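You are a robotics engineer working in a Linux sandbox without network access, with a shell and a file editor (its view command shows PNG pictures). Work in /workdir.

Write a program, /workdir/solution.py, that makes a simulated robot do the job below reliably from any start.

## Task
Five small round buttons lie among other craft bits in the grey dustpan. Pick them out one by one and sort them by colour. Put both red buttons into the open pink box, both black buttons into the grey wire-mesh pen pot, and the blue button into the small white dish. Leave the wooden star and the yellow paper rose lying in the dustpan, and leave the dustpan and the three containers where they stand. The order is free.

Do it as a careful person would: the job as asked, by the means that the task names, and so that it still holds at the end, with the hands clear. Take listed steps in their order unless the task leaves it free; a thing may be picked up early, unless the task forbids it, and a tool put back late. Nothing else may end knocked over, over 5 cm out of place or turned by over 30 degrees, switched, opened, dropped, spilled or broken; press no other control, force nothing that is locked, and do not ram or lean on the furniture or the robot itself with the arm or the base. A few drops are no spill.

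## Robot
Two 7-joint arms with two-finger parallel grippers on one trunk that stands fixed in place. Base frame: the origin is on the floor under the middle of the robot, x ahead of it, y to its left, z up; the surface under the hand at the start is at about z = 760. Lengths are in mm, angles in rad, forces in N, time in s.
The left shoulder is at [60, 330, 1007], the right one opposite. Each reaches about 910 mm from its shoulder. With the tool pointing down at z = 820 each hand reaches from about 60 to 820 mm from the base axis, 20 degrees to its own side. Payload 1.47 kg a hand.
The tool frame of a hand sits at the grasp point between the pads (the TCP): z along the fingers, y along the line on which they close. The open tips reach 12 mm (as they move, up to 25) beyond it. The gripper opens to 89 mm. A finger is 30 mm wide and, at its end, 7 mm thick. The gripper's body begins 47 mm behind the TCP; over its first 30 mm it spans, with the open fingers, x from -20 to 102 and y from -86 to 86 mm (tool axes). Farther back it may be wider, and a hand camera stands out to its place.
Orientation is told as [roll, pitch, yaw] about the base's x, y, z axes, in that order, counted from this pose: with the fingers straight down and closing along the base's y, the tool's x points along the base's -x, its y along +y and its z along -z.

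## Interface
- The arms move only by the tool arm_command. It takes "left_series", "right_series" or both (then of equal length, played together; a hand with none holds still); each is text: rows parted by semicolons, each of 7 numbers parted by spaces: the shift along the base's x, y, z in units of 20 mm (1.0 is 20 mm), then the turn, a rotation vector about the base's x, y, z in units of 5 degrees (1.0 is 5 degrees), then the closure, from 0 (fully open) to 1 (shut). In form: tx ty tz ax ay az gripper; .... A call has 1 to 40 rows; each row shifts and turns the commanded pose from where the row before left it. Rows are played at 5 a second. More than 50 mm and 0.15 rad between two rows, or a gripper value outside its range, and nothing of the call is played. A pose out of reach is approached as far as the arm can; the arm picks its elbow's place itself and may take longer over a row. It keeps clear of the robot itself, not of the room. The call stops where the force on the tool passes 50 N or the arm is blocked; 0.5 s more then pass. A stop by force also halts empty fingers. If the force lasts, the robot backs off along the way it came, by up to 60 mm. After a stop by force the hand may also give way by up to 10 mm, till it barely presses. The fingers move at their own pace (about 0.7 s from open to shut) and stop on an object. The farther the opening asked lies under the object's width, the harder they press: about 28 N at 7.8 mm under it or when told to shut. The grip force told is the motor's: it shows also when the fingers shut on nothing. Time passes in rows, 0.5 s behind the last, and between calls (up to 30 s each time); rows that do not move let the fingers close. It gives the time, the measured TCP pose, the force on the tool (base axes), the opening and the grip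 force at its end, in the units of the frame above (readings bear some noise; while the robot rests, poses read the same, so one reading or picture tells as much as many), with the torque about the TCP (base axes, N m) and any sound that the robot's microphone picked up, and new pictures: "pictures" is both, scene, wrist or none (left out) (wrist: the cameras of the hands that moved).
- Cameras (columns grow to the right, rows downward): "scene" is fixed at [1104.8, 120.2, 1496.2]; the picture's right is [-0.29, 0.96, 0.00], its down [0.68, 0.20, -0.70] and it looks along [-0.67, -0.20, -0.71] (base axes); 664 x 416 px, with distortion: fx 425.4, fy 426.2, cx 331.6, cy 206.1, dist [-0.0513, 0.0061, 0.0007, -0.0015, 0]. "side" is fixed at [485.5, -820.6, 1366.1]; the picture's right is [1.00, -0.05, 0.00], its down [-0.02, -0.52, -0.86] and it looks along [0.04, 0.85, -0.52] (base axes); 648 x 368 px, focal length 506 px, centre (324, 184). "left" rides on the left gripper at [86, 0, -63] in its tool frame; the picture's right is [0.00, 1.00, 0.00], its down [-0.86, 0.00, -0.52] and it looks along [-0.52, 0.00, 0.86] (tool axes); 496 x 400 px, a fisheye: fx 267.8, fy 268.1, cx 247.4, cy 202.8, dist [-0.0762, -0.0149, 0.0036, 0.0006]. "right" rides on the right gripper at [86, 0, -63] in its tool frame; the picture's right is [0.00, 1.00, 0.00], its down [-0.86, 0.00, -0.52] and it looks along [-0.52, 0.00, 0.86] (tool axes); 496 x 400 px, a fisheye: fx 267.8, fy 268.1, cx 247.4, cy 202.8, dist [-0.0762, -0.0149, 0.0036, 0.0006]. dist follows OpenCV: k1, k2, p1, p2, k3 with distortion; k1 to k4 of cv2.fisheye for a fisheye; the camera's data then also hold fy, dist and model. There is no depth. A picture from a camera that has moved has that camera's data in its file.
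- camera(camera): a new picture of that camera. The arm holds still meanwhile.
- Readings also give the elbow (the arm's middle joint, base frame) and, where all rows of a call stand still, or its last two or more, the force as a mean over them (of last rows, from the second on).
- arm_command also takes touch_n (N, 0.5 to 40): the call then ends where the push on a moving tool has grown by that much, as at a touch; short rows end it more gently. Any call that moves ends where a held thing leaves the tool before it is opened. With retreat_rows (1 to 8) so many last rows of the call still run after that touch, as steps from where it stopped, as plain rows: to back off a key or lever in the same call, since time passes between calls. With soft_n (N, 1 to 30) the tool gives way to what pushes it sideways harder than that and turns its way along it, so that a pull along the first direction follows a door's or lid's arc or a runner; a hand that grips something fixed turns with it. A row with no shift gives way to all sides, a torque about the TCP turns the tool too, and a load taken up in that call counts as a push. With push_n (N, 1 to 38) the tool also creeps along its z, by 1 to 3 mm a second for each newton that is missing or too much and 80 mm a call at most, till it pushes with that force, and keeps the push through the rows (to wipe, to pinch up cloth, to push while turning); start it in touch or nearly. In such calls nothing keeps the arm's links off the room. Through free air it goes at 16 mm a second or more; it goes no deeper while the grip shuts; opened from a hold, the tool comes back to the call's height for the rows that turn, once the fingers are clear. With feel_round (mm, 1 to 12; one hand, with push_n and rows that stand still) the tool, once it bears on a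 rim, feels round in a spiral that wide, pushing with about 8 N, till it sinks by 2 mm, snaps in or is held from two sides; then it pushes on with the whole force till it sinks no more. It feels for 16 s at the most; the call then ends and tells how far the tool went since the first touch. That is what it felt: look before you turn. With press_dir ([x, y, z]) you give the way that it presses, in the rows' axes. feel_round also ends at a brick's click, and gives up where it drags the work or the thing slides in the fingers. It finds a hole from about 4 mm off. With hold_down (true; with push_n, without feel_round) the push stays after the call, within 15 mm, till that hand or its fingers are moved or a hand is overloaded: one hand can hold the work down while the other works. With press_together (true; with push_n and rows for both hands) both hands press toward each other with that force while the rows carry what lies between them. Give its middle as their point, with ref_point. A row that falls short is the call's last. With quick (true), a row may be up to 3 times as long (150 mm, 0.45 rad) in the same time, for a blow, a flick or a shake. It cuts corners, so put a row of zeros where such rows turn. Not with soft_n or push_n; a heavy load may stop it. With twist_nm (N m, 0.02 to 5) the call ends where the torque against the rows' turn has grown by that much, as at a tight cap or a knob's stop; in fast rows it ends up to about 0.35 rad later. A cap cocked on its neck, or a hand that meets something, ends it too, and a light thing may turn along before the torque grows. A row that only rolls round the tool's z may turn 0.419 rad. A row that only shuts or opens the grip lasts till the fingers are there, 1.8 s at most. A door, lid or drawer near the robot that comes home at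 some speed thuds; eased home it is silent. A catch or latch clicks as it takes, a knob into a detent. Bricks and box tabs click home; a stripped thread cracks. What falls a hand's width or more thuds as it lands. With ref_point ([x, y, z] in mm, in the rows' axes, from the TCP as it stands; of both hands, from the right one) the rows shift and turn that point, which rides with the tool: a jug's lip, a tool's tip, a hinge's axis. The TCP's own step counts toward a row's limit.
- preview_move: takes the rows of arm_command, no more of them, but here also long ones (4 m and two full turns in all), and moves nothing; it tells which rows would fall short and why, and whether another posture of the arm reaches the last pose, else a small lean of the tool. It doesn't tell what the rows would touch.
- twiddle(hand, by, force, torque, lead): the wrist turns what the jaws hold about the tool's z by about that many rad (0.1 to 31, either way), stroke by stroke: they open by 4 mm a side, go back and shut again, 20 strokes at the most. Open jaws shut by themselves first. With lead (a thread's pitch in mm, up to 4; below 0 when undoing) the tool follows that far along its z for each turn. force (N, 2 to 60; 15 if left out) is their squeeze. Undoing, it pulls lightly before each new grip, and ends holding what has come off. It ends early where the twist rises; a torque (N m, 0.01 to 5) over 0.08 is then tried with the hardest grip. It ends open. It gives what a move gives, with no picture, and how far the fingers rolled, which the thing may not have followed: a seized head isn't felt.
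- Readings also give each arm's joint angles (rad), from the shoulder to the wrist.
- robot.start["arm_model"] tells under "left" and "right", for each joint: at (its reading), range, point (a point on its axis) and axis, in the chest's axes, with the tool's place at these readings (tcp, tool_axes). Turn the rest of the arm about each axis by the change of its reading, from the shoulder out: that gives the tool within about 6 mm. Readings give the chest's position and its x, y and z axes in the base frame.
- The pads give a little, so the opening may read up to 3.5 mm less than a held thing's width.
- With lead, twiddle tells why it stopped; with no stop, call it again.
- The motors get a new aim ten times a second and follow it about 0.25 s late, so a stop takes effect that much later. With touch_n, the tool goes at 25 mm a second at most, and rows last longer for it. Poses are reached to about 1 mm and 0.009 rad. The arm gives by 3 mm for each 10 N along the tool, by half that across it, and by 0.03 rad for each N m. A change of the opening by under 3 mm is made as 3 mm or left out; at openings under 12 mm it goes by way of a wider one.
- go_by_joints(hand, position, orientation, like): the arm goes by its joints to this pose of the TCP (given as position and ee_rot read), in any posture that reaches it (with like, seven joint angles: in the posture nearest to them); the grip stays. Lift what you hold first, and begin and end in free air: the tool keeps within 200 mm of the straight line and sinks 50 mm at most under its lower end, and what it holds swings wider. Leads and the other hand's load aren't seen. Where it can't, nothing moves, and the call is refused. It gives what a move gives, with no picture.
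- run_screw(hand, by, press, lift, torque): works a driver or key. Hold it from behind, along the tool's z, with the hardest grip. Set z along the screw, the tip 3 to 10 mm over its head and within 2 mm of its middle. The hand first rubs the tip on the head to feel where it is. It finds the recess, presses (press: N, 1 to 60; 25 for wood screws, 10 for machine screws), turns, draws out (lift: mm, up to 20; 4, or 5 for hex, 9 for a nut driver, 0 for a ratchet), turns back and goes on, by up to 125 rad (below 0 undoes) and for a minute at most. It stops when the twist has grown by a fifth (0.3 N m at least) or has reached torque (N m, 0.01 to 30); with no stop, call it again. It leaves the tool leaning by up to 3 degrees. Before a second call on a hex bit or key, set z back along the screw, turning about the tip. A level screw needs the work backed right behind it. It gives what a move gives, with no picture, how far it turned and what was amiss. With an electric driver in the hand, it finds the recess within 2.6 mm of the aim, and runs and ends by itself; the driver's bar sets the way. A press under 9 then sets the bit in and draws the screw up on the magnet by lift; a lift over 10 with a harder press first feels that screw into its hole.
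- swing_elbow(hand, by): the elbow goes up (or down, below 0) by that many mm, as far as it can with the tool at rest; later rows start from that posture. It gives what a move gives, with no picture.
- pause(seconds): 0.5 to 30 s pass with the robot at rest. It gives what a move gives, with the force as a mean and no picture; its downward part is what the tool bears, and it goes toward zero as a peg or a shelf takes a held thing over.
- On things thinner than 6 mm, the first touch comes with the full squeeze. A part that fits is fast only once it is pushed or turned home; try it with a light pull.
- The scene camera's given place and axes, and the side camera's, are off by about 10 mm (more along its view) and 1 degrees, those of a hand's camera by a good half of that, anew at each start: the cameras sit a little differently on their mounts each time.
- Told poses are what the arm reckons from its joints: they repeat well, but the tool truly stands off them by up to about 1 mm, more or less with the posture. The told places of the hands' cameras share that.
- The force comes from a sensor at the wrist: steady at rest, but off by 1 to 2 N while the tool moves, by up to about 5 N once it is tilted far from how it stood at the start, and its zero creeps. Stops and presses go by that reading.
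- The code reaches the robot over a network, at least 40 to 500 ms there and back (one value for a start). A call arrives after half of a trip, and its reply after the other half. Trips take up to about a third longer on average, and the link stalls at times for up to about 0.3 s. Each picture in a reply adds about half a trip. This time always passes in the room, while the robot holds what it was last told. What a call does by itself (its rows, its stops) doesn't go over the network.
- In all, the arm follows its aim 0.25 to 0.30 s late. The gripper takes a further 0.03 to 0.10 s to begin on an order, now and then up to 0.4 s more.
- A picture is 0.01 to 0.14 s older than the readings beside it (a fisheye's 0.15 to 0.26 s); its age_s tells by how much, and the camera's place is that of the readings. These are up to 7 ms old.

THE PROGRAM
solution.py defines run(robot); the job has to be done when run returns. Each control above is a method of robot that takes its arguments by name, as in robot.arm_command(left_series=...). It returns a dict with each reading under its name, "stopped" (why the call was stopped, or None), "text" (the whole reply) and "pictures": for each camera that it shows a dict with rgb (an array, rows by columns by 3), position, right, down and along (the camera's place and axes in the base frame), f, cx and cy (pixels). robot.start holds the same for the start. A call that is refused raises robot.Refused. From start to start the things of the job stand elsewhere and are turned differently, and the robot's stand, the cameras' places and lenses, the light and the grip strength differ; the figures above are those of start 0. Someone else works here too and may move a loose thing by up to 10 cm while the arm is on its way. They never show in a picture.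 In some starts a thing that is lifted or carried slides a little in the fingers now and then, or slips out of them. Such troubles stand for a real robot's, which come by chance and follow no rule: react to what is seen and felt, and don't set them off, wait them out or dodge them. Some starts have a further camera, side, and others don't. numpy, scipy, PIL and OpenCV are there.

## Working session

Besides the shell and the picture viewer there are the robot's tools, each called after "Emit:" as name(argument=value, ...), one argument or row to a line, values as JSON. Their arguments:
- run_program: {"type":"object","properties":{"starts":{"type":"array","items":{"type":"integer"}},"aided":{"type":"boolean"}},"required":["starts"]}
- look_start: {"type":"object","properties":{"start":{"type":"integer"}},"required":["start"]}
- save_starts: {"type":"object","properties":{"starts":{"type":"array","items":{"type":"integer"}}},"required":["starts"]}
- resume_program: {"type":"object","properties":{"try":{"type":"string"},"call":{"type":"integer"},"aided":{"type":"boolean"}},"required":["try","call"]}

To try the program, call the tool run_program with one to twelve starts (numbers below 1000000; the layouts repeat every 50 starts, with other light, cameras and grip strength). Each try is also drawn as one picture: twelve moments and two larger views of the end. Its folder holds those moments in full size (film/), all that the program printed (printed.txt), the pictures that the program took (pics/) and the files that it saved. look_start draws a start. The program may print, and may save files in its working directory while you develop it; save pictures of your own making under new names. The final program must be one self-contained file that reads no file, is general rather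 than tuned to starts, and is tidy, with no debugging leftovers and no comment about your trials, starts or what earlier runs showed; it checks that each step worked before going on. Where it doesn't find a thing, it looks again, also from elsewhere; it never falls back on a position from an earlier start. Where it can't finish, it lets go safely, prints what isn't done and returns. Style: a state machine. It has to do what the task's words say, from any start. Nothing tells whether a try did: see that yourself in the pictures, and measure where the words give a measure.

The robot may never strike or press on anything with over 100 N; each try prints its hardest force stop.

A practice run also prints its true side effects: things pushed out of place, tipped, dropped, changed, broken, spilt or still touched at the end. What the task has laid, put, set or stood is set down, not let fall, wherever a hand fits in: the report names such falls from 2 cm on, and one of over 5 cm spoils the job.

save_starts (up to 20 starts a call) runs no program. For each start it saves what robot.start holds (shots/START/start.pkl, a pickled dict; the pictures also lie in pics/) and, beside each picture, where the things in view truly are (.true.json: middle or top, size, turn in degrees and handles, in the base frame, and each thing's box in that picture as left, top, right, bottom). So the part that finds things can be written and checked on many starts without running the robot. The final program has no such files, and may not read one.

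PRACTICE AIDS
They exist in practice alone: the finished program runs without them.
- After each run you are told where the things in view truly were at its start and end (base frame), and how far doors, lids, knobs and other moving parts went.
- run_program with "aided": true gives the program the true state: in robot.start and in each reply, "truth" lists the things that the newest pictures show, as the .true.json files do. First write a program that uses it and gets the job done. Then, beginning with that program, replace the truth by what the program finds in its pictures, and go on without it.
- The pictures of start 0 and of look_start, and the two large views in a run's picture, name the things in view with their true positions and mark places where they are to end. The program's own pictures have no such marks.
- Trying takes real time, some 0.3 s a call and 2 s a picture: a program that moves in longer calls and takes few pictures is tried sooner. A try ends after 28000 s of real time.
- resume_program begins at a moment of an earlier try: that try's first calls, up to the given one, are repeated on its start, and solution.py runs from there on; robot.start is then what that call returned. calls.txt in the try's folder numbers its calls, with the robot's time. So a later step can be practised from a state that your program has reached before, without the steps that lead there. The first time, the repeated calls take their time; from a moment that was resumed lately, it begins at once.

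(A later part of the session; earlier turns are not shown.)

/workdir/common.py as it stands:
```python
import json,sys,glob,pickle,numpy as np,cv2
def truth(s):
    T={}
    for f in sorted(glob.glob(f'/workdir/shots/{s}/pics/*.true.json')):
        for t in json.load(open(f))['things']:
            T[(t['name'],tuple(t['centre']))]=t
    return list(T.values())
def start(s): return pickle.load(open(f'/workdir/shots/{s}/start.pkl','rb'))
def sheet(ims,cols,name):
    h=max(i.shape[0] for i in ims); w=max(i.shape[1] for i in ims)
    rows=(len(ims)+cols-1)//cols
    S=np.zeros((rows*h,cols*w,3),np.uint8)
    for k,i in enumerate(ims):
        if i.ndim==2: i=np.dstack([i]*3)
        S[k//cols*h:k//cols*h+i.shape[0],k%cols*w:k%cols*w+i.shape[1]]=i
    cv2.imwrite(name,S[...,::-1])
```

Emit:
run_program(
  starts=[43,67,78,85,1,27,5,17],
  aided=true,
)

```text
start 43: the program ran to its end; ended at 637 s after 226 calls; force stops 0; side effects: dustpan was pushed out of place; star was pushed out of place; dustpan was to be left alone; picture: runs/010_start43/film.png
truly, at the start (base frame, mm): button middle [542.0, 120.0, 765.0], turned -90.0 degrees; gift box middle [702.0, 70.0, 780.0], turned -90.0 degrees; button middle [422.0, 120.0, 765.0], turned -90.0 degrees; button middle [422.0, 50.0, 766.0], turned -90.0 degrees; pen pot middle [680.0, -114.0, 809.0], turned 25.0 degrees; button middle [482.0, 60.0, 766.0], turned -90.0 degrees; button middle [542.0, 50.0, 766.0], turned -90.0 degrees; bead dish middle [849.0, 33.0, 775.0], turned -179.0 degrees; rolled paper rose middle [482.0, 135.0, 769.0], turned -90.0 degrees; dustpan middle [482.0, 128.0, 792.0], turned -90.0 degrees; wooden star middle [582.0, 88.0, 766.0], turned -90.0 degrees
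truly, at the end (base frame, mm): button middle [701.0, 68.0, 764.0], turned -123.0 degrees; gift box middle [703.0, 70.0, 780.0], turned -90.0 degrees; button middle [496.0, 10.0, 770.0], turned 20.0 degrees; button middle [680.0, -114.0, 766.0], turned -137.0 degrees; pen pot middle [680.0, -114.0, 809.0], turned 25.0 degrees; button middle [677.0, -117.0, 769.0], turned 46.0 degrees; button middle [840.0, 25.0, 770.0], turned -107.0 degrees; bead dish middle [843.0, 29.0, 775.0], turned -178.0 degrees; masking tape roll middle [470.0, -350.0, 769.0], turned -90.0 degrees; cardboard base middle [399.0, 628.0, 765.0], turned 0.0 degrees; wooden star middle [503.0, 87.0, 772.0], turned -92.0 degrees; dustpan middle [592.0, 123.0, 823.0], turned -90.0 degrees; rolled paper rose middle [593.0, 130.0, 800.0], turned -90.0 degrees
truly, parts that move: printer print key slides from 0 (shut) to 2 (open) mm: -0 at the start, -0 to -0 on the way, -0 at the end; printer power key slides from 0 (shut) to 2 (open) mm: -0 at the start, -0 to -0 on the way, -0 at the end; printer lid turns from 0 (shut) to 105 (open) degrees: -0 at the start, -0 to -0 on the way, -0 at the end; glue gun switch slides from 0 (shut) to 7 (open) mm: 0 at the start, 0 to 0 on the way, 0 at the end; glue gun stand turns from 0 (shut) to 95 (open) degrees: 0.2 at the start, 0.2 to 0.2 on the way, 0.2 at the end; glue gun trigger slides from 0 (shut) to 11 (open) mm: -0 at the start, -0 to -0 on the way, -0 at the end
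a black button slipped out of the fingers
a black button slipped out of the fingers
a red button slipped out of the fingers
a red button slipped out of the fingers
a red button slipped out of the fingers
a black button slipped out of the fingers
not done: only 0 of 2 red seen in the box
cpu 29 misses 11

start 67: the program ran to its end; ended at 243 s after 80 calls; force stops 0; side effects: none; picture: runs/010_start67/film.png
truly, at the start (base frame, mm): button middle [430.0, 43.0, 765.0], turned -90.0 degrees; gift box middle [618.0, -155.0, 780.0], turned -17.0 degrees; button middle [310.0, 43.0, 765.0], turned -90.0 degrees; button middle [310.0, -27.0, 766.0], turned -90.0 degrees; pen pot middle [281.0, -375.0, 809.0], turned 157.0 degrees; button middle [370.0, -17.0, 766.0], turned -90.0 degrees; button middle [430.0, -27.0, 766.0], turned -90.0 degrees; bead dish middle [804.0, -178.0, 775.0], turned 110.0 degrees; rolled paper rose middle [370.0, 58.0, 769.0], turned -90.0 degrees; dustpan middle [370.0, 51.0, 792.0], turned -90.0 degrees; wooden star middle [470.0, 11.0, 766.0], turned -90.0 degrees; masking tape roll middle [420.0, -350.0, 769.0], turned -90.0 degrees
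truly, at the end (base frame, mm): button middle [617.0, -155.0, 764.0], turned -148.0 degrees; gift box middle [618.0, -155.0, 780.0], turned -17.0 degrees; button middle [569.0, -140.0, 764.0], turned -171.0 degrees; button middle [284.0, -372.0, 766.0], turned -109.0 degrees; pen pot middle [281.0, -375.0, 809.0], turned 157.0 degrees; button middle [268.0, -388.0, 766.0], turned 164.0 degrees; button middle [802.0, -177.0, 770.0], turned -118.0 degrees; bead dish middle [804.0, -178.0, 775.0], turned 110.0 degrees; masking tape roll middle [420.0, -350.0, 769.0], turned -90.0 degrees; wooden star middle [470.0, 13.0, 766.0], turned -90.0 degrees; dustpan middle [371.0, 53.0, 792.0], turned -90.0 degrees; cardboard base middle [349.0, 628.0, 765.0], turned 0.0 degrees; rolled paper rose middle [371.0, 60.0, 769.0], turned -90.0 degrees; green paper sheet middle [650.0, -418.0, 762.0], its own corners [[541.0, -273.0, 761.0], [549.0, -568.0, 770.0], [759.0, -561.0, 774.0], [751.0, -267.0, 761.0]], 100% lying open; glue bottle cap middle [825.0, -275.0, 880.0], turned -105.0 degrees
truly, parts that move: printer print key slides from 0 (shut) to 2 (open) mm: -0 at the start, -0 to -0 on the way, -0 at the end; printer power key slides from 0 (shut) to 2 (open) mm: -0 at the start, -0 to -0 on the way, -0 at the end
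all buttons sorted
cpu 15 misses 1

start 78: the program ran to its end; ended at 326 s after 115 calls; force stops 0; side effects: none; picture: runs/010_start78/film.png
truly, at the start (base frame, mm): button middle [608.0, 120.0, 765.0], turned -90.0 degrees; gift box middle [768.0, 70.0, 780.0], turned -90.0 degrees; button middle [488.0, 120.0, 765.0], turned -90.0 degrees; button middle [488.0, 50.0, 766.0], turned -90.0 degrees; pen pot middle [589.0, -226.0, 809.0], turned 87.0 degrees; button middle [548.0, 60.0, 766.0], turned -90.0 degrees; button middle [608.0, 50.0, 766.0], turned -90.0 degrees; bead dish middle [915.0, -108.0, 775.0], turned 162.0 degrees; masking tape roll middle [520.0, -350.0, 769.0], turned -90.0 degrees; rolled paper rose middle [548.0, 135.0, 769.0], turned -90.0 degrees; dustpan middle [548.0, 128.0, 792.0], turned -90.0 degrees
truly, at the end (base frame, mm): button middle [766.0, 70.0, 764.0], turned -127.0 degrees; gift box middle [768.0, 70.0, 780.0], turned -90.0 degrees; button middle [791.0, 39.0, 764.0], turned 135.0 degrees; button middle [589.0, -223.0, 766.0], turned -111.0 degrees; pen pot middle [589.0, -225.0, 809.0], turned 88.0 degrees; button middle [582.0, -206.0, 768.0], turned -116.0 degrees; button middle [891.0, -111.0, 770.0], turned 142.0 degrees; bead dish middle [904.0, -110.0, 775.0], turned 162.0 degrees; masking tape roll middle [520.0, -350.0, 769.0], turned -90.0 degrees; cardboard base middle [449.0, 628.0, 765.0], turned 0.0 degrees; dustpan middle [548.0, 132.0, 792.0], turned -90.0 degrees
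truly, parts that move: printer print key slides from 0 (shut) to 2 (open) mm: -0 at the start, -0 to -0 on the way, -0 at the end; printer power key slides from 0 (shut) to 2 (open) mm: -0 at the start, -0 to -0 on the way, -0 at the end
a blue button slipped out of the fingers
a red button slipped out of the fingers
all buttons sorted
cpu 17 misses 2

start 85: the program ran to its end; ended at 277 s after 97 calls; force stops 0; side effects: button was let fall 5 cm into its place; picture: runs/010_start85/film.png
truly, at the start (base frame, mm): button middle [480.0, 32.0, 765.0], turned -90.0 degrees; gift box middle [640.0, -18.0, 780.0], turned -90.0 degrees; button middle [360.0, 32.0, 765.0], turned -90.0 degrees; button middle [360.0, -38.0, 766.0], turned -90.0 degrees; pen pot middle [468.0, -273.0, 809.0], turned 135.0 degrees; button middle [420.0, -28.0, 766.0], turned -90.0 degrees; button middle [480.0, -38.0, 766.0], turned -90.0 degrees; bead dish middle [833.0, -221.0, 775.0], turned -54.0 degrees; rolled paper rose middle [420.0, 47.0, 769.0], turned -90.0 degrees; dustpan middle [420.0, 40.0, 792.0], turned -90.0 degrees; masking tape roll middle [470.0, -400.0, 769.0], turned -90.0 degrees; wooden star middle [520.0, 0.0, 766.0], turned -90.0 degrees
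truly, at the end (base frame, mm): button middle [639.0, -20.0, 764.0], turned -133.0 degrees; gift box middle [640.0, -18.0, 780.0], turned -90.0 degrees; button middle [634.0, -94.0, 764.0], turned -119.0 degrees; button middle [467.0, -271.0, 766.0], turned -119.0 degrees; pen pot middle [468.0, -273.0, 809.0], turned 135.0 degrees; button middle [471.0, -273.0, 769.0], turned -119.0 degrees; button middle [826.0, -222.0, 770.0], turned -175.0 degrees; bead dish middle [833.0, -221.0, 775.0], turned -54.0 degrees; masking tape roll middle [470.0, -400.0, 769.0], turned -90.0 degrees; dustpan middle [418.0, 43.0, 792.0], turned -90.0 degrees; wooden star middle [518.0, 3.0, 766.0], turned -90.0 degrees; rolled paper rose middle [418.0, 50.0, 769.0], turned -90.0 degrees; cardboard base middle [399.0, 578.0, 765.0], turned 0.0 degrees
truly, parts that move: printer print key slides from 0 (shut) to 2 (open) mm: -0 at the start, -0 to -0 on the way, -0 at the end; glue gun stand turns from 0 (shut) to 95 (open) degrees: 0.2 at the start, 0.2 to 0.2 on the way, 0.2 at the end
a black button slipped out of the fingers
a blue button slipped out of the fingers
a red button slipped out of the fingers
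all buttons sorted
cpu 16 misses 0

start 1: the program ran to its end; ended at 260 s after 96 calls; force stops 0; side effects: none; picture: runs/010_start1/film.png
truly, at the start (base frame, mm): button middle [480.0, 72.0, 765.0], turned -90.0 degrees; gift box middle [640.0, 22.0, 780.0], turned -90.0 degrees; button middle [360.0, 72.0, 765.0], turned -90.0 degrees; button middle [360.0, 2.0, 766.0], turned -90.0 degrees; pen pot middle [576.0, -195.0, 809.0], turned -173.0 degrees; button middle [420.0, 12.0, 766.0], turned -90.0 degrees; button middle [480.0, 2.0, 766.0], turned -90.0 degrees; bead dish middle [751.0, -196.0, 775.0], turned -48.0 degrees; masking tape roll middle [470.0, -350.0, 769.0], turned -90.0 degrees; dustpan middle [420.0, 80.0, 792.0], turned -90.0 degrees; rolled paper rose middle [420.0, 87.0, 769.0], turned -90.0 degrees; wooden star middle [520.0, 40.0, 766.0], turned -90.0 degrees
truly, at the end (base frame, mm): button middle [639.0, 22.0, 764.0], turned -133.0 degrees; gift box middle [640.0, 22.0, 780.0], turned -90.0 degrees; button middle [639.0, -28.0, 764.0], turned -70.0 degrees; button middle [575.0, -194.0, 766.0], turned -113.0 degrees; pen pot middle [575.0, -194.0, 809.0], turned -175.0 degrees; button middle [560.0, -174.0, 766.0], turned -107.0 degrees; button middle [753.0, -196.0, 770.0], turned 31.0 degrees; bead dish middle [751.0, -196.0, 775.0], turned -48.0 degrees; masking tape roll middle [470.0, -350.0, 769.0], turned -90.0 degrees; dustpan middle [418.0, 83.0, 792.0], turned -90.0 degrees; wooden star middle [518.0, 42.0, 766.0], turned -90.0 degrees; cardboard base middle [399.0, 628.0, 765.0], turned 0.0 degrees; rolled paper rose middle [418.0, 90.0, 769.0], turned -90.0 degrees; green paper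 sheet middle [700.0, -418.0, 762.0], its own corners [[591.0, -273.0, 761.0], [599.0, -568.0, 770.0], [809.0, -561.0, 774.0], [801.0, -267.0, 761.0]], 100% lying open
truly, parts that move: glue gun stand turns from 0 (shut) to 95 (open) degrees: 0.2 at the start, 0.2 to 0.2 on the way, 0.2 at the end
a blue button slipped out of the fingers
all buttons sorted
cpu 15 misses 1

start 27: the program ran to its end; ended at 248 s after 86 calls; force stops 0; side effects: none; picture: runs/010_start27/film.png
truly, at the start (base frame, mm): button middle [495.0, 170.0, 765.0], turned -90.0 degrees; gift box middle [654.0, 150.0, 780.0], turned -91.0 degrees; button middle [375.0, 170.0, 765.0], turned -90.0 degrees; button middle [375.0, 100.0, 766.0], turned -90.0 degrees; pen pot middle [395.0, -133.0, 809.0], turned -37.0 degrees; button middle [435.0, 110.0, 766.0], turned -90.0 degrees; button middle [495.0, 100.0, 766.0], turned -90.0 degrees; bead dish middle [851.0, -9.0, 775.0], turned -99.0 degrees; masking tape roll middle [420.0, -300.0, 769.0], turned -90.0 degrees; dustpan middle [435.0, 178.0, 792.0], turned -90.0 degrees; rolled paper rose middle [435.0, 185.0, 769.0], turned -90.0 degrees; wooden star middle [535.0, 138.0, 766.0], turned -90.0 degrees
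truly, at the end (base frame, mm): button middle [654.0, 149.0, 764.0], turned -134.0 degrees; gift box middle [654.0, 150.0, 780.0], turned -91.0 degrees; button middle [652.0, 97.0, 764.0], turned -96.0 degrees; button middle [418.0, -128.0, 766.0], turned -127.0 degrees; pen pot middle [396.0, -134.0, 809.0], turned -38.0 degrees; button middle [397.0, -133.0, 768.0], turned -107.0 degrees; button middle [850.0, -11.0, 770.0], turned -108.0 degrees; bead dish middle [851.0, -9.0, 775.0], turned -99.0 degrees; masking tape roll middle [420.0, -300.0, 769.0], turned -90.0 degrees; green paper sheet middle [650.0, -368.0, 762.0], its own corners [[541.0, -223.0, 761.0], [549.0, -518.0, 770.0], [759.0, -511.0, 774.0], [751.0, -217.0, 761.0]], 100% lying open; glue bottle cap middle [825.0, -225.0, 880.0], turned -105.0 degrees; cardboard base middle [349.0, 678.0, 765.0], turned 0.0 degrees; gift box lid middle [340.0, -500.0, 768.0], turned -90.0 degrees
truly, parts that move: printer print key slides from 0 (shut) to 2 (open) mm: -0 at the start, -0 to -0 on the way, -0 at the end; printer power key slides from 0 (shut) to 2 (open) mm: -0 at the start, -0 to -0 on the way, -0 at the end
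a red button slipped out of the fingers
all buttons sorted
cpu 14 misses 0

start 5: the program ran to its end; ended at 243 s after 80 calls; force stops 0; side effects: none; picture: runs/010_start5/film.png
truly, at the start (base frame, mm): button middle [529.0, 120.0, 765.0], turned -90.0 degrees; gift box middle [689.0, 70.0, 780.0], turned -90.0 degrees; button middle [409.0, 120.0, 765.0], turned -90.0 degrees; button middle [409.0, 50.0, 766.0], turned -90.0 degrees; pen pot middle [344.0, -202.0, 809.0], turned -64.0 degrees; button middle [469.0, 60.0, 766.0], turned -90.0 degrees; button middle [529.0, 50.0, 766.0], turned -90.0 degrees; bead dish middle [871.0, -96.0, 775.0], turned 117.0 degrees; rolled paper rose middle [469.0, 135.0, 769.0], turned -90.0 degrees; dustpan middle [469.0, 128.0, 792.0], turned -90.0 degrees; masking tape roll middle [470.0, -350.0, 769.0], turned -90.0 degrees; wooden star middle [569.0, 88.0, 766.0], turned -90.0 degrees
truly, at the end (base frame, mm): button middle [685.0, 68.0, 764.0], turned -131.0 degrees; gift box middle [689.0, 70.0, 780.0], turned -90.0 degrees; button middle [688.0, 18.0, 764.0], turned -67.0 degrees; button middle [345.0, -203.0, 766.0], turned -103.0 degrees; pen pot middle [345.0, -204.0, 809.0], turned -63.0 degrees; button middle [345.0, -198.0, 769.0], turned -100.0 degrees; button middle [869.0, -95.0, 770.0], turned -112.0 degrees; bead dish middle [871.0, -96.0, 775.0], turned 118.0 degrees; masking tape roll middle [470.0, -350.0, 769.0], turned -90.0 degrees; cardboard base middle [399.0, 628.0, 765.0], turned 0.0 degrees; dustpan middle [468.0, 129.0, 792.0], turned -90.0 degrees; wooden star middle [568.0, 89.0, 766.0], turned -90.0 degrees; rolled paper rose middle [468.0, 136.0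, 769.0], turned -90.0 degrees; green paper sheet middle [700.0, -418.0, 762.0], its own corners [[591.0, -273.0, 761.0], [599.0, -568.0, 770.0], [809.0, -561.0, 774.0], [801.0, -267.0, 761.0]], 100% lying open
truly, parts that move: printer print key slides from 0 (shut) to 2 (open) mm: -0 at the start, -0 to -0 on the way, -0 at the end; printer power key slides from 0 (shut) to 2 (open) mm: -0 at the start, -0 to -0 on the way, -0 at the end
all buttons sorted
cpu 13 misses 0

start 17: the program ran to its end; ended at 261 s after 96 calls; force stops 0; side effects: none; picture: runs/010_start17/film.png
truly, at the start (base frame, mm): button middle [430.0, 43.0, 765.0], turned -90.0 degrees; gift box middle [618.0, -155.0, 780.0], turned -17.0 degrees; button middle [310.0, 43.0, 765.0], turned -90.0 degrees; button middle [310.0, -27.0, 766.0], turned -90.0 degrees; pen pot middle [281.0, -375.0, 809.0], turned 157.0 degrees; button middle [370.0, -17.0, 766.0], turned -90.0 degrees; button middle [430.0, -27.0, 766.0], turned -90.0 degrees; bead dish middle [804.0, -178.0, 775.0], turned 110.0 degrees; masking tape roll middle [420.0, -350.0, 769.0], turned -90.0 degrees; rolled paper rose middle [370.0, 58.0, 769.0], turned -90.0 degrees; green paper sheet middle [650.0, -418.0, 762.0], its own corners [[541.0, -273.0, 761.0], [549.0, -568.0, 770.0], [759.0, -561.0, 774.0], [751.0, -267.0, 761.0]], 100% lying open; dustpan middle [370.0, 51.0, 792.0], turned -90.0 degrees; wooden star middle [470.0, 11.0, 766.0], turned -90.0 degrees; gift box lid middle [340.0, -550.0, 768.0], turned -90.0 degrees; rolled paper rose middle [570.0, -635.0, 766.0], turned -90.0 degrees; rolled paper rose middle [635.0, -625.0, 766.0], turned -90.0 degrees
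truly, at the end (base frame, mm): button middle [620.0, -154.0, 764.0], turned -147.0 degrees; gift box middle [618.0, -155.0, 780.0], turned -17.0 degrees; button middle [665.0, -171.0, 764.0], turned -176.0 degrees; button middle [283.0, -377.0, 766.0], turned -151.0 degrees; pen pot middle [281.0, -376.0, 809.0], turned 156.0 degrees; button middle [290.0, -376.0, 769.0], turned 169.0 degrees; button middle [803.0, -178.0, 770.0], turned -118.0 degrees; bead dish middle [804.0, -178.0, 775.0], turned 110.0 degrees; masking tape roll middle [420.0, -350.0, 769.0], turned -90.0 degrees; wooden star middle [468.0, 13.0, 766.0], turned -90.0 degrees; dustpan middle [368.0, 53.0, 792.0], turned -90.0 degrees; cardboard base middle [349.0, 628.0, 765.0], turned 0.0 degrees; rolled paper rose middle [368.0, 60.0, 769.0], turned -90.0 degrees; green paper sheet middle [650.0, -418.0, 762.0], its own corners [[541.0, -273.0, 761.0], [549.0, -568.0, 770.0], [759.0, -561.0, 774.0], [751.0, -267.0, 761.0]], 100% lying open; glue bottle cap middle [825.0, -275.0, 880.0], turned -105.0 degrees
truly, parts that move: printer print key slides from 0 (shut) to 2 (open) mm: -0 at the start, -0 to -0 on the way, -0 at the end; printer power key slides from 0 (shut) to 2 (open) mm: -0 at the start, -0 to -0 on the way, -0 at the end
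a blue button slipped out of the fingers
a black button slipped out of the fingers
all buttons sorted
cpu 15 misses 0
```

```bash
cd /workdir && python3 tr.py 010_start43 0 999 b | cut -c1-420
```

```text
 0 START 1 2 SURVEY 3 4 5 6 IDENTIFY
      things {'pan': ((478+73j) 0.89)} Thing(place=(875-275j) yaw=-1.8325957145940461 score=1 colour=None) CALIBRATE 7 8 9 10
      mount [ 3.1  0.6 -1.8] [ 0.2   0.57 -0.19] True IDENTIFY
      things {'pan': ((479+66j) 0.9) 'box': ((699+68j) 0.94) 'pot': ((681-116j) 0.62) 'dish': ((849+32j) 0.85)} Thing(place=(875-275j) yaw=-1.8325957145940461 score=1 colour=None) CHOOSE 11
REACH ('black' (421.2+48.8j)) 12 13 MISSED CHOOSE 14
REACH ('blue' (541.8+48.8j)) 15 16 GRASP 17 18:TOUCH 19 20 CARRY 21 22 LOWER 23 24 25:TOUCH RELEASE
   TRUTH moved dish (849+33j) (847+32j) 26
   TRUTH moved dish (847+32j) (843+29j) 27 CHOOSE 28
REACH ('black' (481.5+59.1j)) 29 30 GRASP 31 32:TOUCH 33 34 CARRY 35:LEFT
DROPPED ('black' (481.5+59.1j)) [[542 120 765 0] [422 120 765 0] [462 101 765 0] [527 3 768 11] [840 25 770 0]] CHOOSE 36
REACH ('black' (524.3+5.2j)) 37 38 GRASP 39 40:TOUCH 41:LEFT 42 MISSED CHOOSE 43
REACH ('black' (526+21.6j)) 44 45 GRASP 46 47:TOUCH 48 49 CARRY 50:LEFT
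DROPPED ('black' (526+21.6j)) [[542 122 765 0] [422 121 765 0] [462 102 765 0] [535 -20 766 10] [840 25 770 0]] CHOOSE 51
REACH ('black' (460.5+102.2j)) 52 53 GRASP 54 55:TOUCH 56 57 CARRY 58 LOWER 59 60 61 RELEASE 62 63 CHOOSE 64
REACH ('red' (541.5+121.2j)) 65 66 GRASP 67 68:TOUCH 69 70 CARRY 71:LEFT
DROPPED ('red' (541.5+121.2j)) [[542 123 765 0] [422 121 765 0] [680 -114 766 0] [535 -20 766 10] [840 25 770 0]] CHOOSE 72
REACH ('red' (541.7+122j)) 73 74 GRASP 75 76:TOUCH 77 78 CARRY 79 LOWER 80 81 82:TOUCH RELEASE 83 84 CHOOSE 85
REACH ('red' (422.4+120.5j)) 86 87 GRASP 88 89:TOUCH 90 91 CARRY 92:LEFT
DROPPED ('red' (422.4+120.5j)) [[700 68 764 0] [588 17 766 180] [680 -114 766 0] [535 -20 766 10] [840 25 770 0]] CHOOSE 93
REACH ('red' (587.2+15.8j)) 94 95 GRASP 96 97:TOUCH
   TRUTH moved pan (481+67j) (473+59j) 98 99 CARRY
   TRUTH moved pan (473+59j) (588+60j) 100 RELOCATE 101
DROPPED ('red' (587.2+15.8j)) [[700 68 764 0] [493 13 771 15] [680 -114 766 0] [485 -61 771 90] [840 25 770 0]] CHOOSE 102 103 104
REACH ('red' (487.5+8.4j)) 105 106 DRAG 107 108:TOUCH MISSED CHOOSE 109
REACH ('black' (483.2-67.4j)) 110 111 MISSED CHOOSE 112 113 114 CHOOSE 115
REACH ('black' (482.8-67.7j)) 116 117 GRASP 118 119:TOUCH MISSED CHOOSE 120 121 122 CHOOSE 123
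REACH ('red' (491+8.8j)) 124 125 DRAG 126 127:TOUCH MISSED CHOOSE 128
REACH ('black' (482.4-67.3j)) 129 130 MISSED CHOOSE 131 132 133 CHOOSE 134
REACH ('red' (491.2+8.7j)) 135 136 DRAG 137 138:TOUCH MISSED CHOOSE 139
REACH ('black' (482.5-67.5j)) 140 141 GRASP 142 143:TOUCH
   TRUTH moved pan (589+59j) (592+60j) 144 145 MISSED CHOOSE 146
REACH ('black' (451.6-105j)) 147 148 GRASP 149 150:TOUCH 151 152 CARRY 153:LEFT
DROPPED ('black' (451.6-105j)) [[701 68 764 0] [496 10 770 15] [680 -114 766 0] [450 -106 762 0] [840 25 770 0]] CHOOSE 154
REACH ('black' (451-106.2j)) 155 156 GRASP 157 158:TOUCH 159 160 CARRY 161 LOWER 162 163 164 RELEASE 165 166 CHOOSE 167
REACH ('red' (495+6j)) 168 169 GRASP 170:TOUCH MISSED CHOOSE 171
REACH ('red' (494.6+6j)) 172 173 DRAG 174 175:TOUCH MISSED CHOOSE 176 177 178
AUDIT 179 180 181 182 183
SEARCH 184 185 186 187 188 189 190 191 192 193 194 195 196 197
SEARCH 198 199 200 201 202 203 204 205 206 207 208 209 210 211
SEARCH 212 213 214 215 216 217 218 219 220 221 222 223 224 225
SEARCH
FINISH ('red' (494.6+6j)) [[701 68 764 0] [496 10 770 15] [680 -114 766 0] [677 -117 769 0] [840 25 770 0]] 226
```

View /workdir/runs/010_start43/film.png

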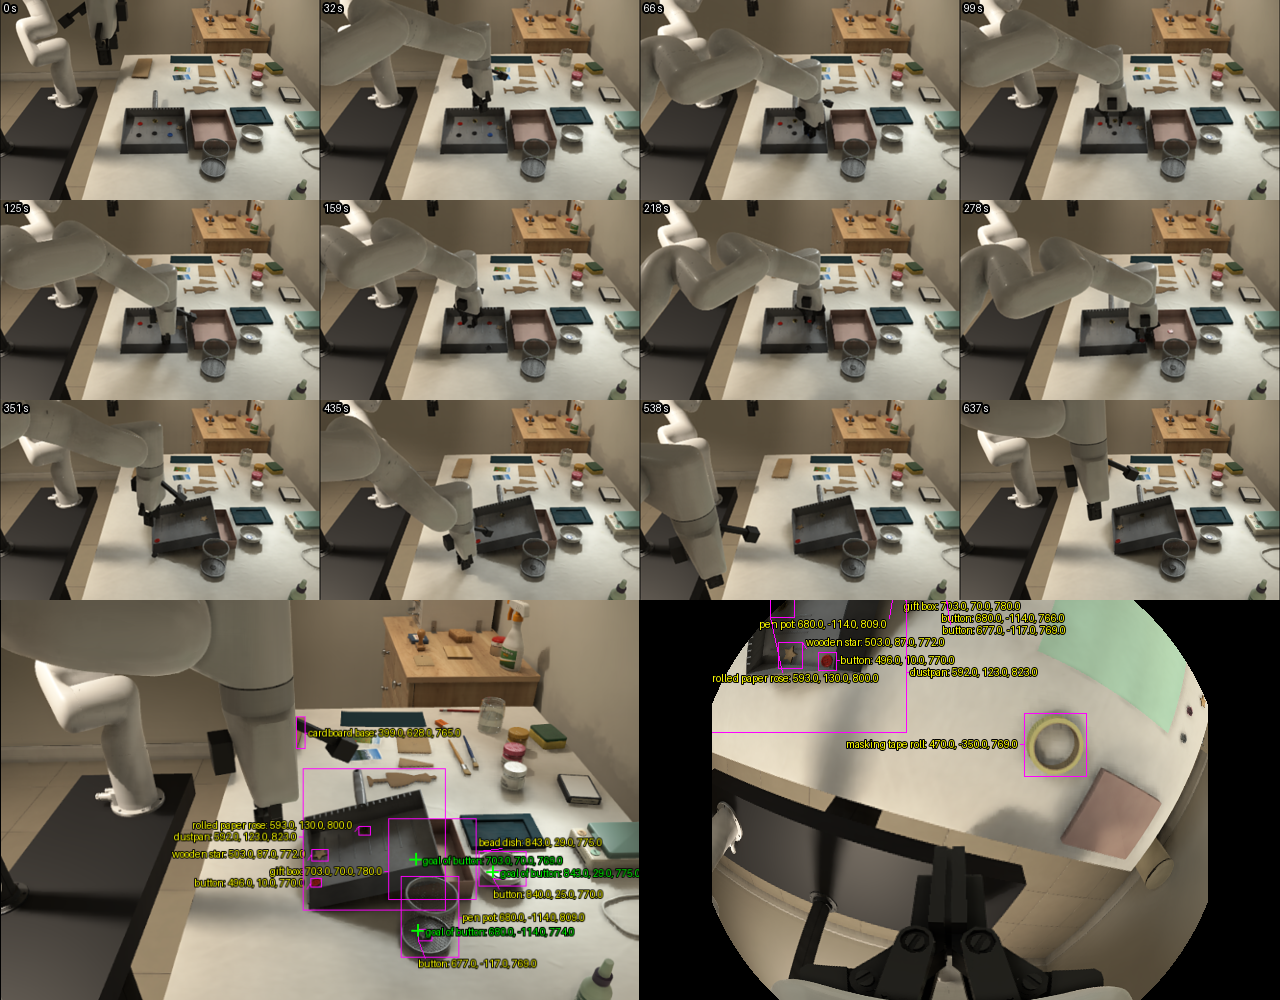

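```bash
cd /workdir && python3 tr.py 010_start43 85 102 l | cut -c1-520; grep -n "grasp at" runs/010_start43/trace.txt | sed -n 1,9p | cut -c1-200; python3 tr.py 010_start43 11 13 l; python3 tr.py 010_start43 36 50 | cut -c1-400; cat dbg.py
```

```text
 | 85 t237 481,65,165.3 w26.3P  {pot (681-122j) 0 score 0.58 err 8.1} {pan (481.9+65j) 91 score 0.89 err 1.0}
REACH ('red' (422.4+120.5j)) | 86 t240 423,120,124.2 w35.5  | 87 t244 423,120,52.7 w35.5P 
GRASP | 88 t246 421,120,14.5 w35.5  | 89 t249 421,120,2.9 w35.5 TOUCH | 90 t250 421,120,3.8 w21.5  | 91 t252 421,119,12.9 w21.5 
CARRY | 92 t256 603,3,51.4 w11.5P LEFT
DROPPED ('red' (422.4+120.5j)) [[700 68 764 0] [588 17 766 180] [680 -114 766 0] [535 -20 766 10] [840 25 770 0]]
CHOOSE | 93 t260 605,4,164.6 w35.5P  {pot (682-117j) 0 score 0.51 err 3.6} {pan (480.6+66.2j) 91 score 0.82 err 1.6}
REACH ('red' (587.2+15.8j)) | 94 t263 587,25,125.0 w35.5  | 95 t267 587,25,51.9 w35.5P 
GRASP | 96 t269 587,23,16.4 w35.5  | 97 t272 586,24,3.5 w35.5 TOUCH
   TRUTH moved pan (481+67j) (473+59j) | 98 t278 587,24,4.2 w24.4  | 99 t279 586,24,13.1 w24.1 
CARRY
   TRUTH moved pan (473+59j) (588+60j) | 100 t284 698,14,53.0 w24.1P  {box (803.1+66.9j) 88 score 0.33 err 101.2}
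RELOCATE | 101 t288 642,30,164.1 w11.5P 
DROPPED ('red' (587.2+15.8j)) [[700 68 764 0] [493 13 771 15] [680 -114 766 0] [485 -61 771 90] [840 25 770 0]]
CHOOSE | 102 t289 642,30,165.1 w35.5P  {pot (681-120j) 0 score 0.51 err 6.1} {box (791.9+68.1j) 89 score 0.50 err 89.9}
56:      grasp at Pose(tip=array([540.87492793,  48.68438888, 763.5       ]), heading=np.float64(0.6663616880293293), lean=np.complex128(0j))
83:      grasp at Pose(tip=array([481.78152369,  58.06144744, 763.5       ]), heading=np.float64(1.5308683941657342), lean=np.complex128(0j))
99:      grasp at Pose(tip=array([524.313603  ,   6.69454694, 764.97075911]), heading=np.float64(0.101712371613634), lean=np.complex128(0j))
113:      grasp at Pose(tip=array([526.58250494,  26.66467639, 763.5       ]), heading=np.float64(1.4318748561382726), lean=np.complex128(0j))
129:      grasp at Pose(tip=array([461.57894053, 100.80211598, 763.5       ]), heading=np.float64(1.0852481874257316), lean=np.complex128(0j))
153:      grasp at Pose(tip=array([541.56289168, 120.11947575, 763.5       ]), heading=np.float64(1.2765775460454598), lean=np.complex128(0j))
170:      grasp at Pose(tip=array([542.02483384, 121.32617895, 763.5       ]), heading=np.float64(1.2771791460930684), lean=np.complex128(0j))
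194:      grasp at Pose(tip=array([421.26852329, 119.61936062, 763.5       ]), heading=np.float64(1.1551334206531005), lean=np.complex128(0j))
210:      grasp at Pose(tip=array([587.28187564,  23.58523393, 763.5       ]), heading=np.float64(1.6276621891205878), lean=np.complex128(-0+0j))
 | 11 t44 480,66,165.4 w35.5P  {pot (682-120.5j) 0 score 0.57 err 6.8} {pan (481.2+63.8j) 90 score 0.90 err 1.5}
REACH ('black' (421.2+48.8j)) | 12 t46 421,48,125.3 w35.5  | 13 t51 421,48,50.7 w35.5P 
MISSED
CHOOSE
 | 36 t112 545,-30,165.4 w35.5P 
REACH ('black' (524.3+5.2j)) | 37 t114 525,4,125.1 w35.5  | 38 t118 524,7,51.3 w35.5P 
GRASP | 39 t121 524,5,17.4 w35.5  | 40 t124 525,7,4.9 w35.5 TOUCH | 41 t125 525,7,7.9 w11.5 LEFT | 42 t127 525,7,7.8 w26.6 
MISSED
CHOOSE | 43 t130 482,63,165.1 w26.6P 
REACH ('black' (526+21.6j)) | 44 t132 526,29,124.4 w35.5  | 45 t137 526,26,52.1 w35.5P 
GRASP | 46 t139 527,27,16.1 w35.5  | 47 t142 527,26,3.6 w35.5 TOUCH | 48 t143 527,27,4.3 w21.5  | 49 t145 526,26,13.3 w21.5 
CARRY | 50 t146 548,-38,52.6 w12.6P LEFT
DROPPED ('black' (526+21.6j)) [[542 122 765 0] [422 121 765 0] [462 102 765 0] [535 -20 766 10] [840 25 770 0]]
CHOOSE
from common import *
import v
def draw(V,things,scale=1,gam=.7):
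    im=(255*(V.picture['rgb']/255.)**gam).astype(np.uint8)
    im[V.clear==0]=im[V.clear==0]//2+np.array([0,0,60],np.uint8)
    if scale!=1: im=cv2.resize(im,None,fx=scale,fy=scale,interpolation=cv2.INTER_CUBIC)
    for k,t in things:
        if t is None: continue
        C={'pan':[(v.polyline(v.corners_of(v.PAN_HALF),5),3),(v.line(108-122j,108+122j,5),47)],'box':[(v.polyline(v.corners_of(v.BOX_HALF),5),40)],'pot':[(v.circle(40),98),(v.circle(39),2)],'dish':[(v.circle(42),30)],'button':[(v.circle(13,16),6)],'bottle':[(v.circle(20,16),0),(v.circle(8,8),130)]}[k]
        for c,h in C:
            for p in V.project(v.point(t.world(c),h)): cv2.circle(im,tuple(((p+.5)*scale).astype(int).tolist()),0 if scale==1 else 1,(0,255,0) if k!='dish' else (255,0,255),-1)
        p=V.project(v.point(t.place))*scale
        cv2.putText(im,'%s %.2f'%(t.colour or k,t.score),(int(p[0])+8,int(p[1])),0,.4,(255,255,0) if k!='dish' else(255,0,0),1)
    return im
def load(d):
    D=pickle.load(open(d+'/log.pkl','rb')); lens=v.Lens(); lens.mount=D['mount']; lens.cast=D['cast']
    out=[]
    for i,e in enumerate(D['log']):
        if e['pic'] is not None and i>0:
            w=e['r']['right_width']; V=v.View(e['pic'],lens,w,17<w<24.5 and e['r']['right_gripper_force']>5)
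            V.i=i; V.e=e; V.run=d.split('/')[-1]; out.append(V)
    return out
```

```bash
cd /workdir && for s in 67 78 85 1 27 17; do echo "== $s"; python3 tr.py 010_start$s 11 999 b | cut -c1-330; done
```

```text
== 67
 11
REACH ('black' (309.7-27j)) 12 13 GRASP 14 15:TOUCH 16 17 CARRY 18 LOWER 19:LEFT RELEASE 20 21 CHOOSE 22
REACH ('blue' (428.8-26.1j)) 23 24 GRASP 25 26:TOUCH 27 28 CARRY 29 LOWER 30 31 32:TOUCH RELEASE 33 34 CHOOSE 35
REACH ('black' (368.3-14.8j)) 36 37 MISSED CHOOSE 38
REACH ('black' (341.8+31j)) 39 40 GRASP 41 42:TOUCH
   TRUTH moved pan (369-11j) (371-10j) 43 44 CARRY 45 LOWER 46 47:LEFT RELEASE 48 49 CHOOSE 50
REACH ('red' (430.6+45.9j)) 51 52 GRASP 53 54:TOUCH 55 56 CARRY 57 LOWER 58 59 60:TOUCH RELEASE 61 62 CHOOSE 63
REACH ('red' (311.5+45.9j)) 64 65 GRASP 66 67:TOUCH 68 69 CARRY 70 LOWER 71 72 73:TOUCH RELEASE 74 75 CHOOSE 76
AUDIT 77 78 79
FINISH ('red' (311.5+45.9j)) [[617 -155 764 0] [569 -140 764 0] [284 -372 766 180] [268 -388 766 180] [802 -177 770 0]] 80
== 78
 11
REACH ('black' (486.9+50.7j)) 12 13 GRASP 14 15:TOUCH 16 17 CARRY 18 LOWER 19 20 21 RELEASE 22 23 CHOOSE 24
REACH ('blue' (606.3+50.6j)) 25 26 GRASP 27 28:TOUCH 29 30 CARRY 31:LEFT
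DROPPED ('blue' (606.3+50.6j)) [[608 121 765 0] [488 121 765 0] [589 -224 766 0] [548 61 766 0] [602 43 766 180]] CHOOSE 32
REACH ('blue' (600.7+43.8j)) 33 34 GRASP 35 36:TOUCH 37 38 CARRY 39 LOWER 40
   TRUTH moved dish (915-108j) (912-109j) 41:TOUCH RELOCATE 42 CARRY 43 LOWER 44 45 46:TOUCH RELEASE 47
   TRUTH moved dish (911-108j) (904-110j) 48 CHOOSE 49
REACH ('black' (546.3+61.6j)) 50 51 GRASP 52 53:TOUCH 54 55 CARRY 56 LOWER 57 58 59 RELEASE 60 61 CHOOSE 62
REACH ('red' (606.1+121.2j)) 63 64 GRASP 65 66:TOUCH 67 68 CARRY 69 LOWER 70 71 72:TOUCH RELEASE 73 74 CHOOSE 75
REACH ('red' (487.5+122.1j)) 76 77 GRASP 78 79:TOUCH 80 81 MISSED CHOOSE 82 83
REACH ('red' (456.4+81.9j)) 84 85 GRASP 86 87:TOUCH 88 89 CARRY 90:LEFT
DROPPED ('red' (456.4+81.9j)) [[766 70 764 0] [559 4 768 168] [589 -223 766 0] [582 -206 768 11] [891 -111 770 180]] CHOOSE 91
REACH ('red' (556.4+8.4j)) 92 93 GRASP 94 95:TOUCH 96:LEFT 97 MISSED CHOOSE 98
REACH ('red' (556+23.1j)) 99 100 GRASP 101 102:TOUCH 103 104 CARRY 105 LOWER 106 107 108:TOUCH RELEASE 109 110 CHOOSE 111
AUDIT 112 113 114
FINISH ('red' (556+23.1j)) [[766 70 764 0] [791 39 764 180] [589 -223 766 0] [582 -206 768 11] [891 -111 770 180]] 115
== 85
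 11
REACH ('black' (360.9-38.9j)) 12 13 GRASP 14 15:TOUCH 16 17 CARRY 18:LEFT
DROPPED ('black' (360.9-38.9j)) [[480 33 765 0] [360 33 765 0] [361 -38 766 0] [419 -27 766 0] [479 -37 766 0]] CHOOSE 19
REACH ('black' (361.6-39.2j)) 20 21 GRASP 22 23:TOUCH 24 25 CARRY 26 LOWER 27 28 29 RELEASE 30 31 CHOOSE 32
REACH ('blue' (479.6-38.5j)) 33 34 GRASP 35 36:TOUCH 37 38 CARRY 39:LEFT
DROPPED ('blue' (479.6-38.5j)) [[479 33 765 0] [359 33 765 0] [467 -271 766 0] [419 -27 766 0] [484 -83 768 10]] CHOOSE 40
REACH ('blue' (483.7-81j)) 41 42 GRASP 43 44:TOUCH 45 46 CARRY 47 LOWER 48 49 50:TOUCH RELEASE 51 52 CHOOSE 53
REACH ('black' (420.2-27.9j)) 54 55 GRASP 56 57:TOUCH 58 59 CARRY 60 LOWER 61 62 63 RELEASE 64 65 CHOOSE 66
REACH ('red' (479.8+32.6j)) 67 68 GRASP 69 70:TOUCH 71 72 CARRY 73 LOWER 74 75 76:TOUCH RELEASE 77 78 CHOOSE 79 80
REACH ('red' (359.5+33.4j)) 81 82 GRASP 83 84:TOUCH 85 86 CARRY 87:LEFT
DROPPED ('red' (359.5+33.4j)) [[639 -20 764 0] [634 -94 764 180] [467 -271 766 0] [471 -273 769 0] [826 -222 770 0]] CHOOSE 88 89 90 CHOOSE 91 92 93
AUDIT 94 95 96
FINISH ('red' (359.5+33.4j)) [[639 -20 764 0] [634 -94 764 180] [467 -271 766 0] [471 -273 769 0] [826 -222 770 0]] 97
== 1
 11
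REACH ('black' (360+2.4j)) 12 13 GRASP 14 15:TOUCH 16 17 CARRY 18 LOWER 19 20 21 RELEASE 22 23 CHOOSE 24
REACH ('blue' (481+3j)) 25 26 GRASP 27 28:TOUCH 29 30 CARRY 31:LEFT
DROPPED ('blue' (481+3j)) [[479 73 765 0] [359 73 765 0] [576 -194 766 0] [419 13 766 0] [555 -289 762 0]] CHOOSE 32
REACH ('blue' (557.2-288.7j)) 33 34 GRASP 35 36:TOUCH 37 38 MISSED CHOOSE 39
REACH ('blue' (507.9-256.6j)) 40 41 GRASP 42 43:TOUCH 44 45 CARRY 46 LOWER 47 48 49:TOUCH RELEASE 50 51 CHOOSE 52
REACH ('black' (419.8+13.2j)) 53 54 GRASP 55 56:TOUCH 57 58 CARRY 59 LOWER 60 61 62 RELEASE 63 64 CHOOSE 65
REACH ('red' (480+75.6j)) 66 67 GRASP 68 69:TOUCH 70 71 CARRY 72 LOWER 73 74 75:TOUCH RELEASE 76 77 CHOOSE 78 79
REACH ('red' (359.3+75.6j)) 80 81 GRASP 82 83:TOUCH 84 85 CARRY 86 LOWER 87 88 89:TOUCH RELEASE 90 91 CHOOSE 92
AUDIT 93 94 95
FINISH ('red' (359.3+75.6j)) [[639 22 764 0] [639 -28 764 0] [575 -194 766 0] [560 -174 766 0] [753 -196 770 0]] 96
== 27
 11
REACH ('black' (375.5+99.6j)) 12 13 GRASP 14 15:TOUCH 16 17 CARRY 18 LOWER 19:LEFT RELEASE 20 21 CHOOSE 22
REACH ('blue' (495+99.4j)) 23 24 GRASP 25 26:TOUCH 27 28 CARRY 29 LOWER 30 31 32:TOUCH RELEASE 33 34 CHOOSE 35
REACH ('black' (434.6+110.3j)) 36 37 GRASP 38 39:TOUCH 40 41 CARRY 42 LOWER 43 44 45 RELEASE 46 47 CHOOSE 48
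REACH ('red' (494.6+170.6j)) 49 50 GRASP 51 52:TOUCH 53 54 CARRY 55:LEFT
DROPPED ('red' (494.6+170.6j)) [[602 14 762 0] [374 172 765 0] [418 -128 766 0] [397 -133 768 10] [850 -11 770 0]] CHOOSE 56
REACH ('red' (603.7+15.1j)) 57 58 GRASP 59 60:TOUCH 61 62 CARRY 63 LOWER 64 65 66:TOUCH RELEASE 67 68 CHOOSE 69
REACH ('red' (375.5+171.4j)) 70 71 GRASP 72 73:TOUCH 74 75 CARRY 76 LOWER 77 78 79:TOUCH RELEASE 80 81 CHOOSE 82
AUDIT 83 84 85
FINISH ('red' (375.5+171.4j)) [[654 149 764 0] [652 97 764 0] [418 -128 766 0] [397 -133 768 10] [850 -11 770 0]] 86
== 17
 11
REACH ('black' (310.1-27.9j)) 12 13 GRASP 14 15:TOUCH 16 17 CARRY 18 LOWER 19 20 21 RELEASE 22 23 CHOOSE 24
REACH ('blue' (429.4-28j)) 25 26 GRASP 27 28:TOUCH 29 30 CARRY 31:LEFT
DROPPED ('blue' (429.4-28j)) [[429 44 765 0] [309 44 765 0] [283 -376 766 0] [369 -16 766 0] [450 -26 766 0]] CHOOSE 32
REACH ('blue' (450.9-27.6j)) 33 34 GRASP 35 36:TOUCH 37 38 CARRY 39 LOWER 40 41 42:TOUCH RELEASE 43 44 CHOOSE 45
REACH ('black' (369.2-18.1j)) 46 47 GRASP 48 49:TOUCH 50 51 CARRY 52:LEFT
DROPPED ('black' (369.2-18.1j)) [[429 44 765 0] [309 45 765 0] [283 -376 766 0] [360 -134 762 0] [803 -178 770 0]] CHOOSE 53
REACH ('black' (360.9-135.5j)) 54 55 GRASP 56 57:TOUCH 58 59 CARRY 60 LOWER 61 62 63 RELEASE 64 65 CHOOSE 66
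REACH ('red' (429.6+42.9j)) 67 68 GRASP 69 70:TOUCH 71 72 CARRY 73 LOWER 74 75 76:TOUCH RELEASE 77 78 CHOOSE 79
REACH ('red' (310.9+43.7j)) 80 81 GRASP 82 83:TOUCH 84 85 CARRY 86 LOWER 87 88 89:TOUCH RELEASE 90 91 CHOOSE 92
AUDIT 93 94 95
FINISH ('red' (310.9+43.7j)) [[620 -154 764 0] [665 -171 764 0] [283 -377 766 0] [290 -376 769 0] [803 -178 770 0]] 96
```

```bash
cd /workdir && python3 tr.py 010_start85 85 93 | cut -c1-400; python3 tr.py 010_start78 38 48 l | cut -c1-520;  grep -h -A4 "^GRASP" runs/010_*/trace.txt | grep " w " | awk '{for(i=1;i<=NF;i++) if($i=="w") print $(i+1)}' | sort -n | uniq -c | tr '\n' ';'; echo; grep -h -A1 "^CARRY" runs/010_*/trace.txt | grep " w " | awk '{for(i=1;i<=NF;i++) if($i=="w") print $(i+1)}' | sort -n | uniq -c | tr '\n' ';'; echo; grep -h -A3 "^CARRY" runs/010_*/trace.txt | grep locate | awk '{print $2,$6,$8}' | sort | tr '\n' ';'
```

```text
 | 85 t232 359,33,4.1 w21.6  | 86 t234 360,33,13.4 w21.6 
CARRY | 87 t240 636,-74,51.8 w12.4P LEFT
DROPPED ('red' (359.5+33.4j)) [[639 -20 764 0] [634 -94 764 180] [467 -271 766 0] [471 -273 769 0] [826 -222 770 0]]
CHOOSE | 88 t244 636,-73,164.9 w35.6P  | 89 t247 636,-74,164.9 w35.6P  | 90 t252 636,-73,164.6 w35.6P 
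CHOOSE | 91 t255 418,-22,165.5 w35.6P  | 92 t258 419,-20,164.6 w35.6P  | 93 t263 419,-21,164.1 w35.6P 
AUDIT
 | 38 t115 601,43,12.0 w21.2 
CARRY | 39 t122 859,-124,44.4 w21.2P  {dish (912-107.5j) 0 score 0.55 err 3.0}
LOWER | 40 t124 871,-118,32.4 w21.2 
   TRUTH moved dish (915-108j) (912-109j) | 41 t125 872,-118,29.1 w21.2 TOUCH
RELOCATE | 42 t128 792,-139,164.7 w21.2P  {dish (910-108.5j) 0 score 0.70 err 2.1} {box (766.9+70j) 89 score 0.99 err 1.1}
CARRY | 43 t133 858,-122,45.4 w21.2P  {dish (908.5-107.5j) 0 score 0.57 err 3.8}
LOWER | 44 t135 868,-118,32.5 w21.2  | 45 t136 880,-115,21.3 w21.2  | 46 t139 886,-113,11.6 w21.2 TOUCH
RELEASE | 47 t140 886,-113,13.0 w26.4 
   TRUTH moved dish (911-108j) (904-110j) | 48 t143 834,-127,133.0 w26.4P  {dish (903-109j) 0 score 0.66 err 1.4}
CHOOSE
      2 11.5;      1 11.6;      1 11.8;      1 12.4;      4 21.1;      6 21.2;     16 21.5;     43 21.6;      2 21.8;     12 22.0;     20 22.1;      1 24.4;      1 26.4;      1 26.5;      1 26.6;      1 27.2;      1 35.2;     43 35.5;     57 35.6;      8 35.9;      7 36.0;      2 36.3;      2 36.4;
      9 11.5;      2 11.6;      1 11.8;      1 12.4;      1 12.6;      3 21.2;      4 21.5;     19 21.6;      4 22.0;      9 22.1;
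box 0.33 101.2;box 0.74 4.1;box 0.75 3.2;box 0.83 1.7;box 0.87 2.2;box 0.89 3.9;box 0.96 3.0;box 0.98 3.2;box 0.99 1.9;box 0.99 2.0;box 1.00 1.1;box 1.00 2.1;box 1.00 2.1;box 1.00 2.2;box 1.00 2.5;dish 0.54 0.0;dish 0.55 3.0;dish 0.56 2.0;dish 0.57 3.8;dish 0.58 1.5;dish 0.59 0.5;dish 0.60 1.1;dish 0.60 1.1;dish 0.62 4.2;pot 0.49 7.6;pot 0.53 2.2;pot 0.54 1.0;pot 0.54 1.1;pot 0.54 1.6;pot 0.54 1.6;pot 0.57 1.1;pot 0.58 1.1;pot 0.59 2.2;pot 0.60 0.5;pot 0.60 2.5;pot 0.61 1.1;pot 0.61 1.8;pot 0.61 2.9;pot 0.62 1.6;pot 0.63 1.1;
```

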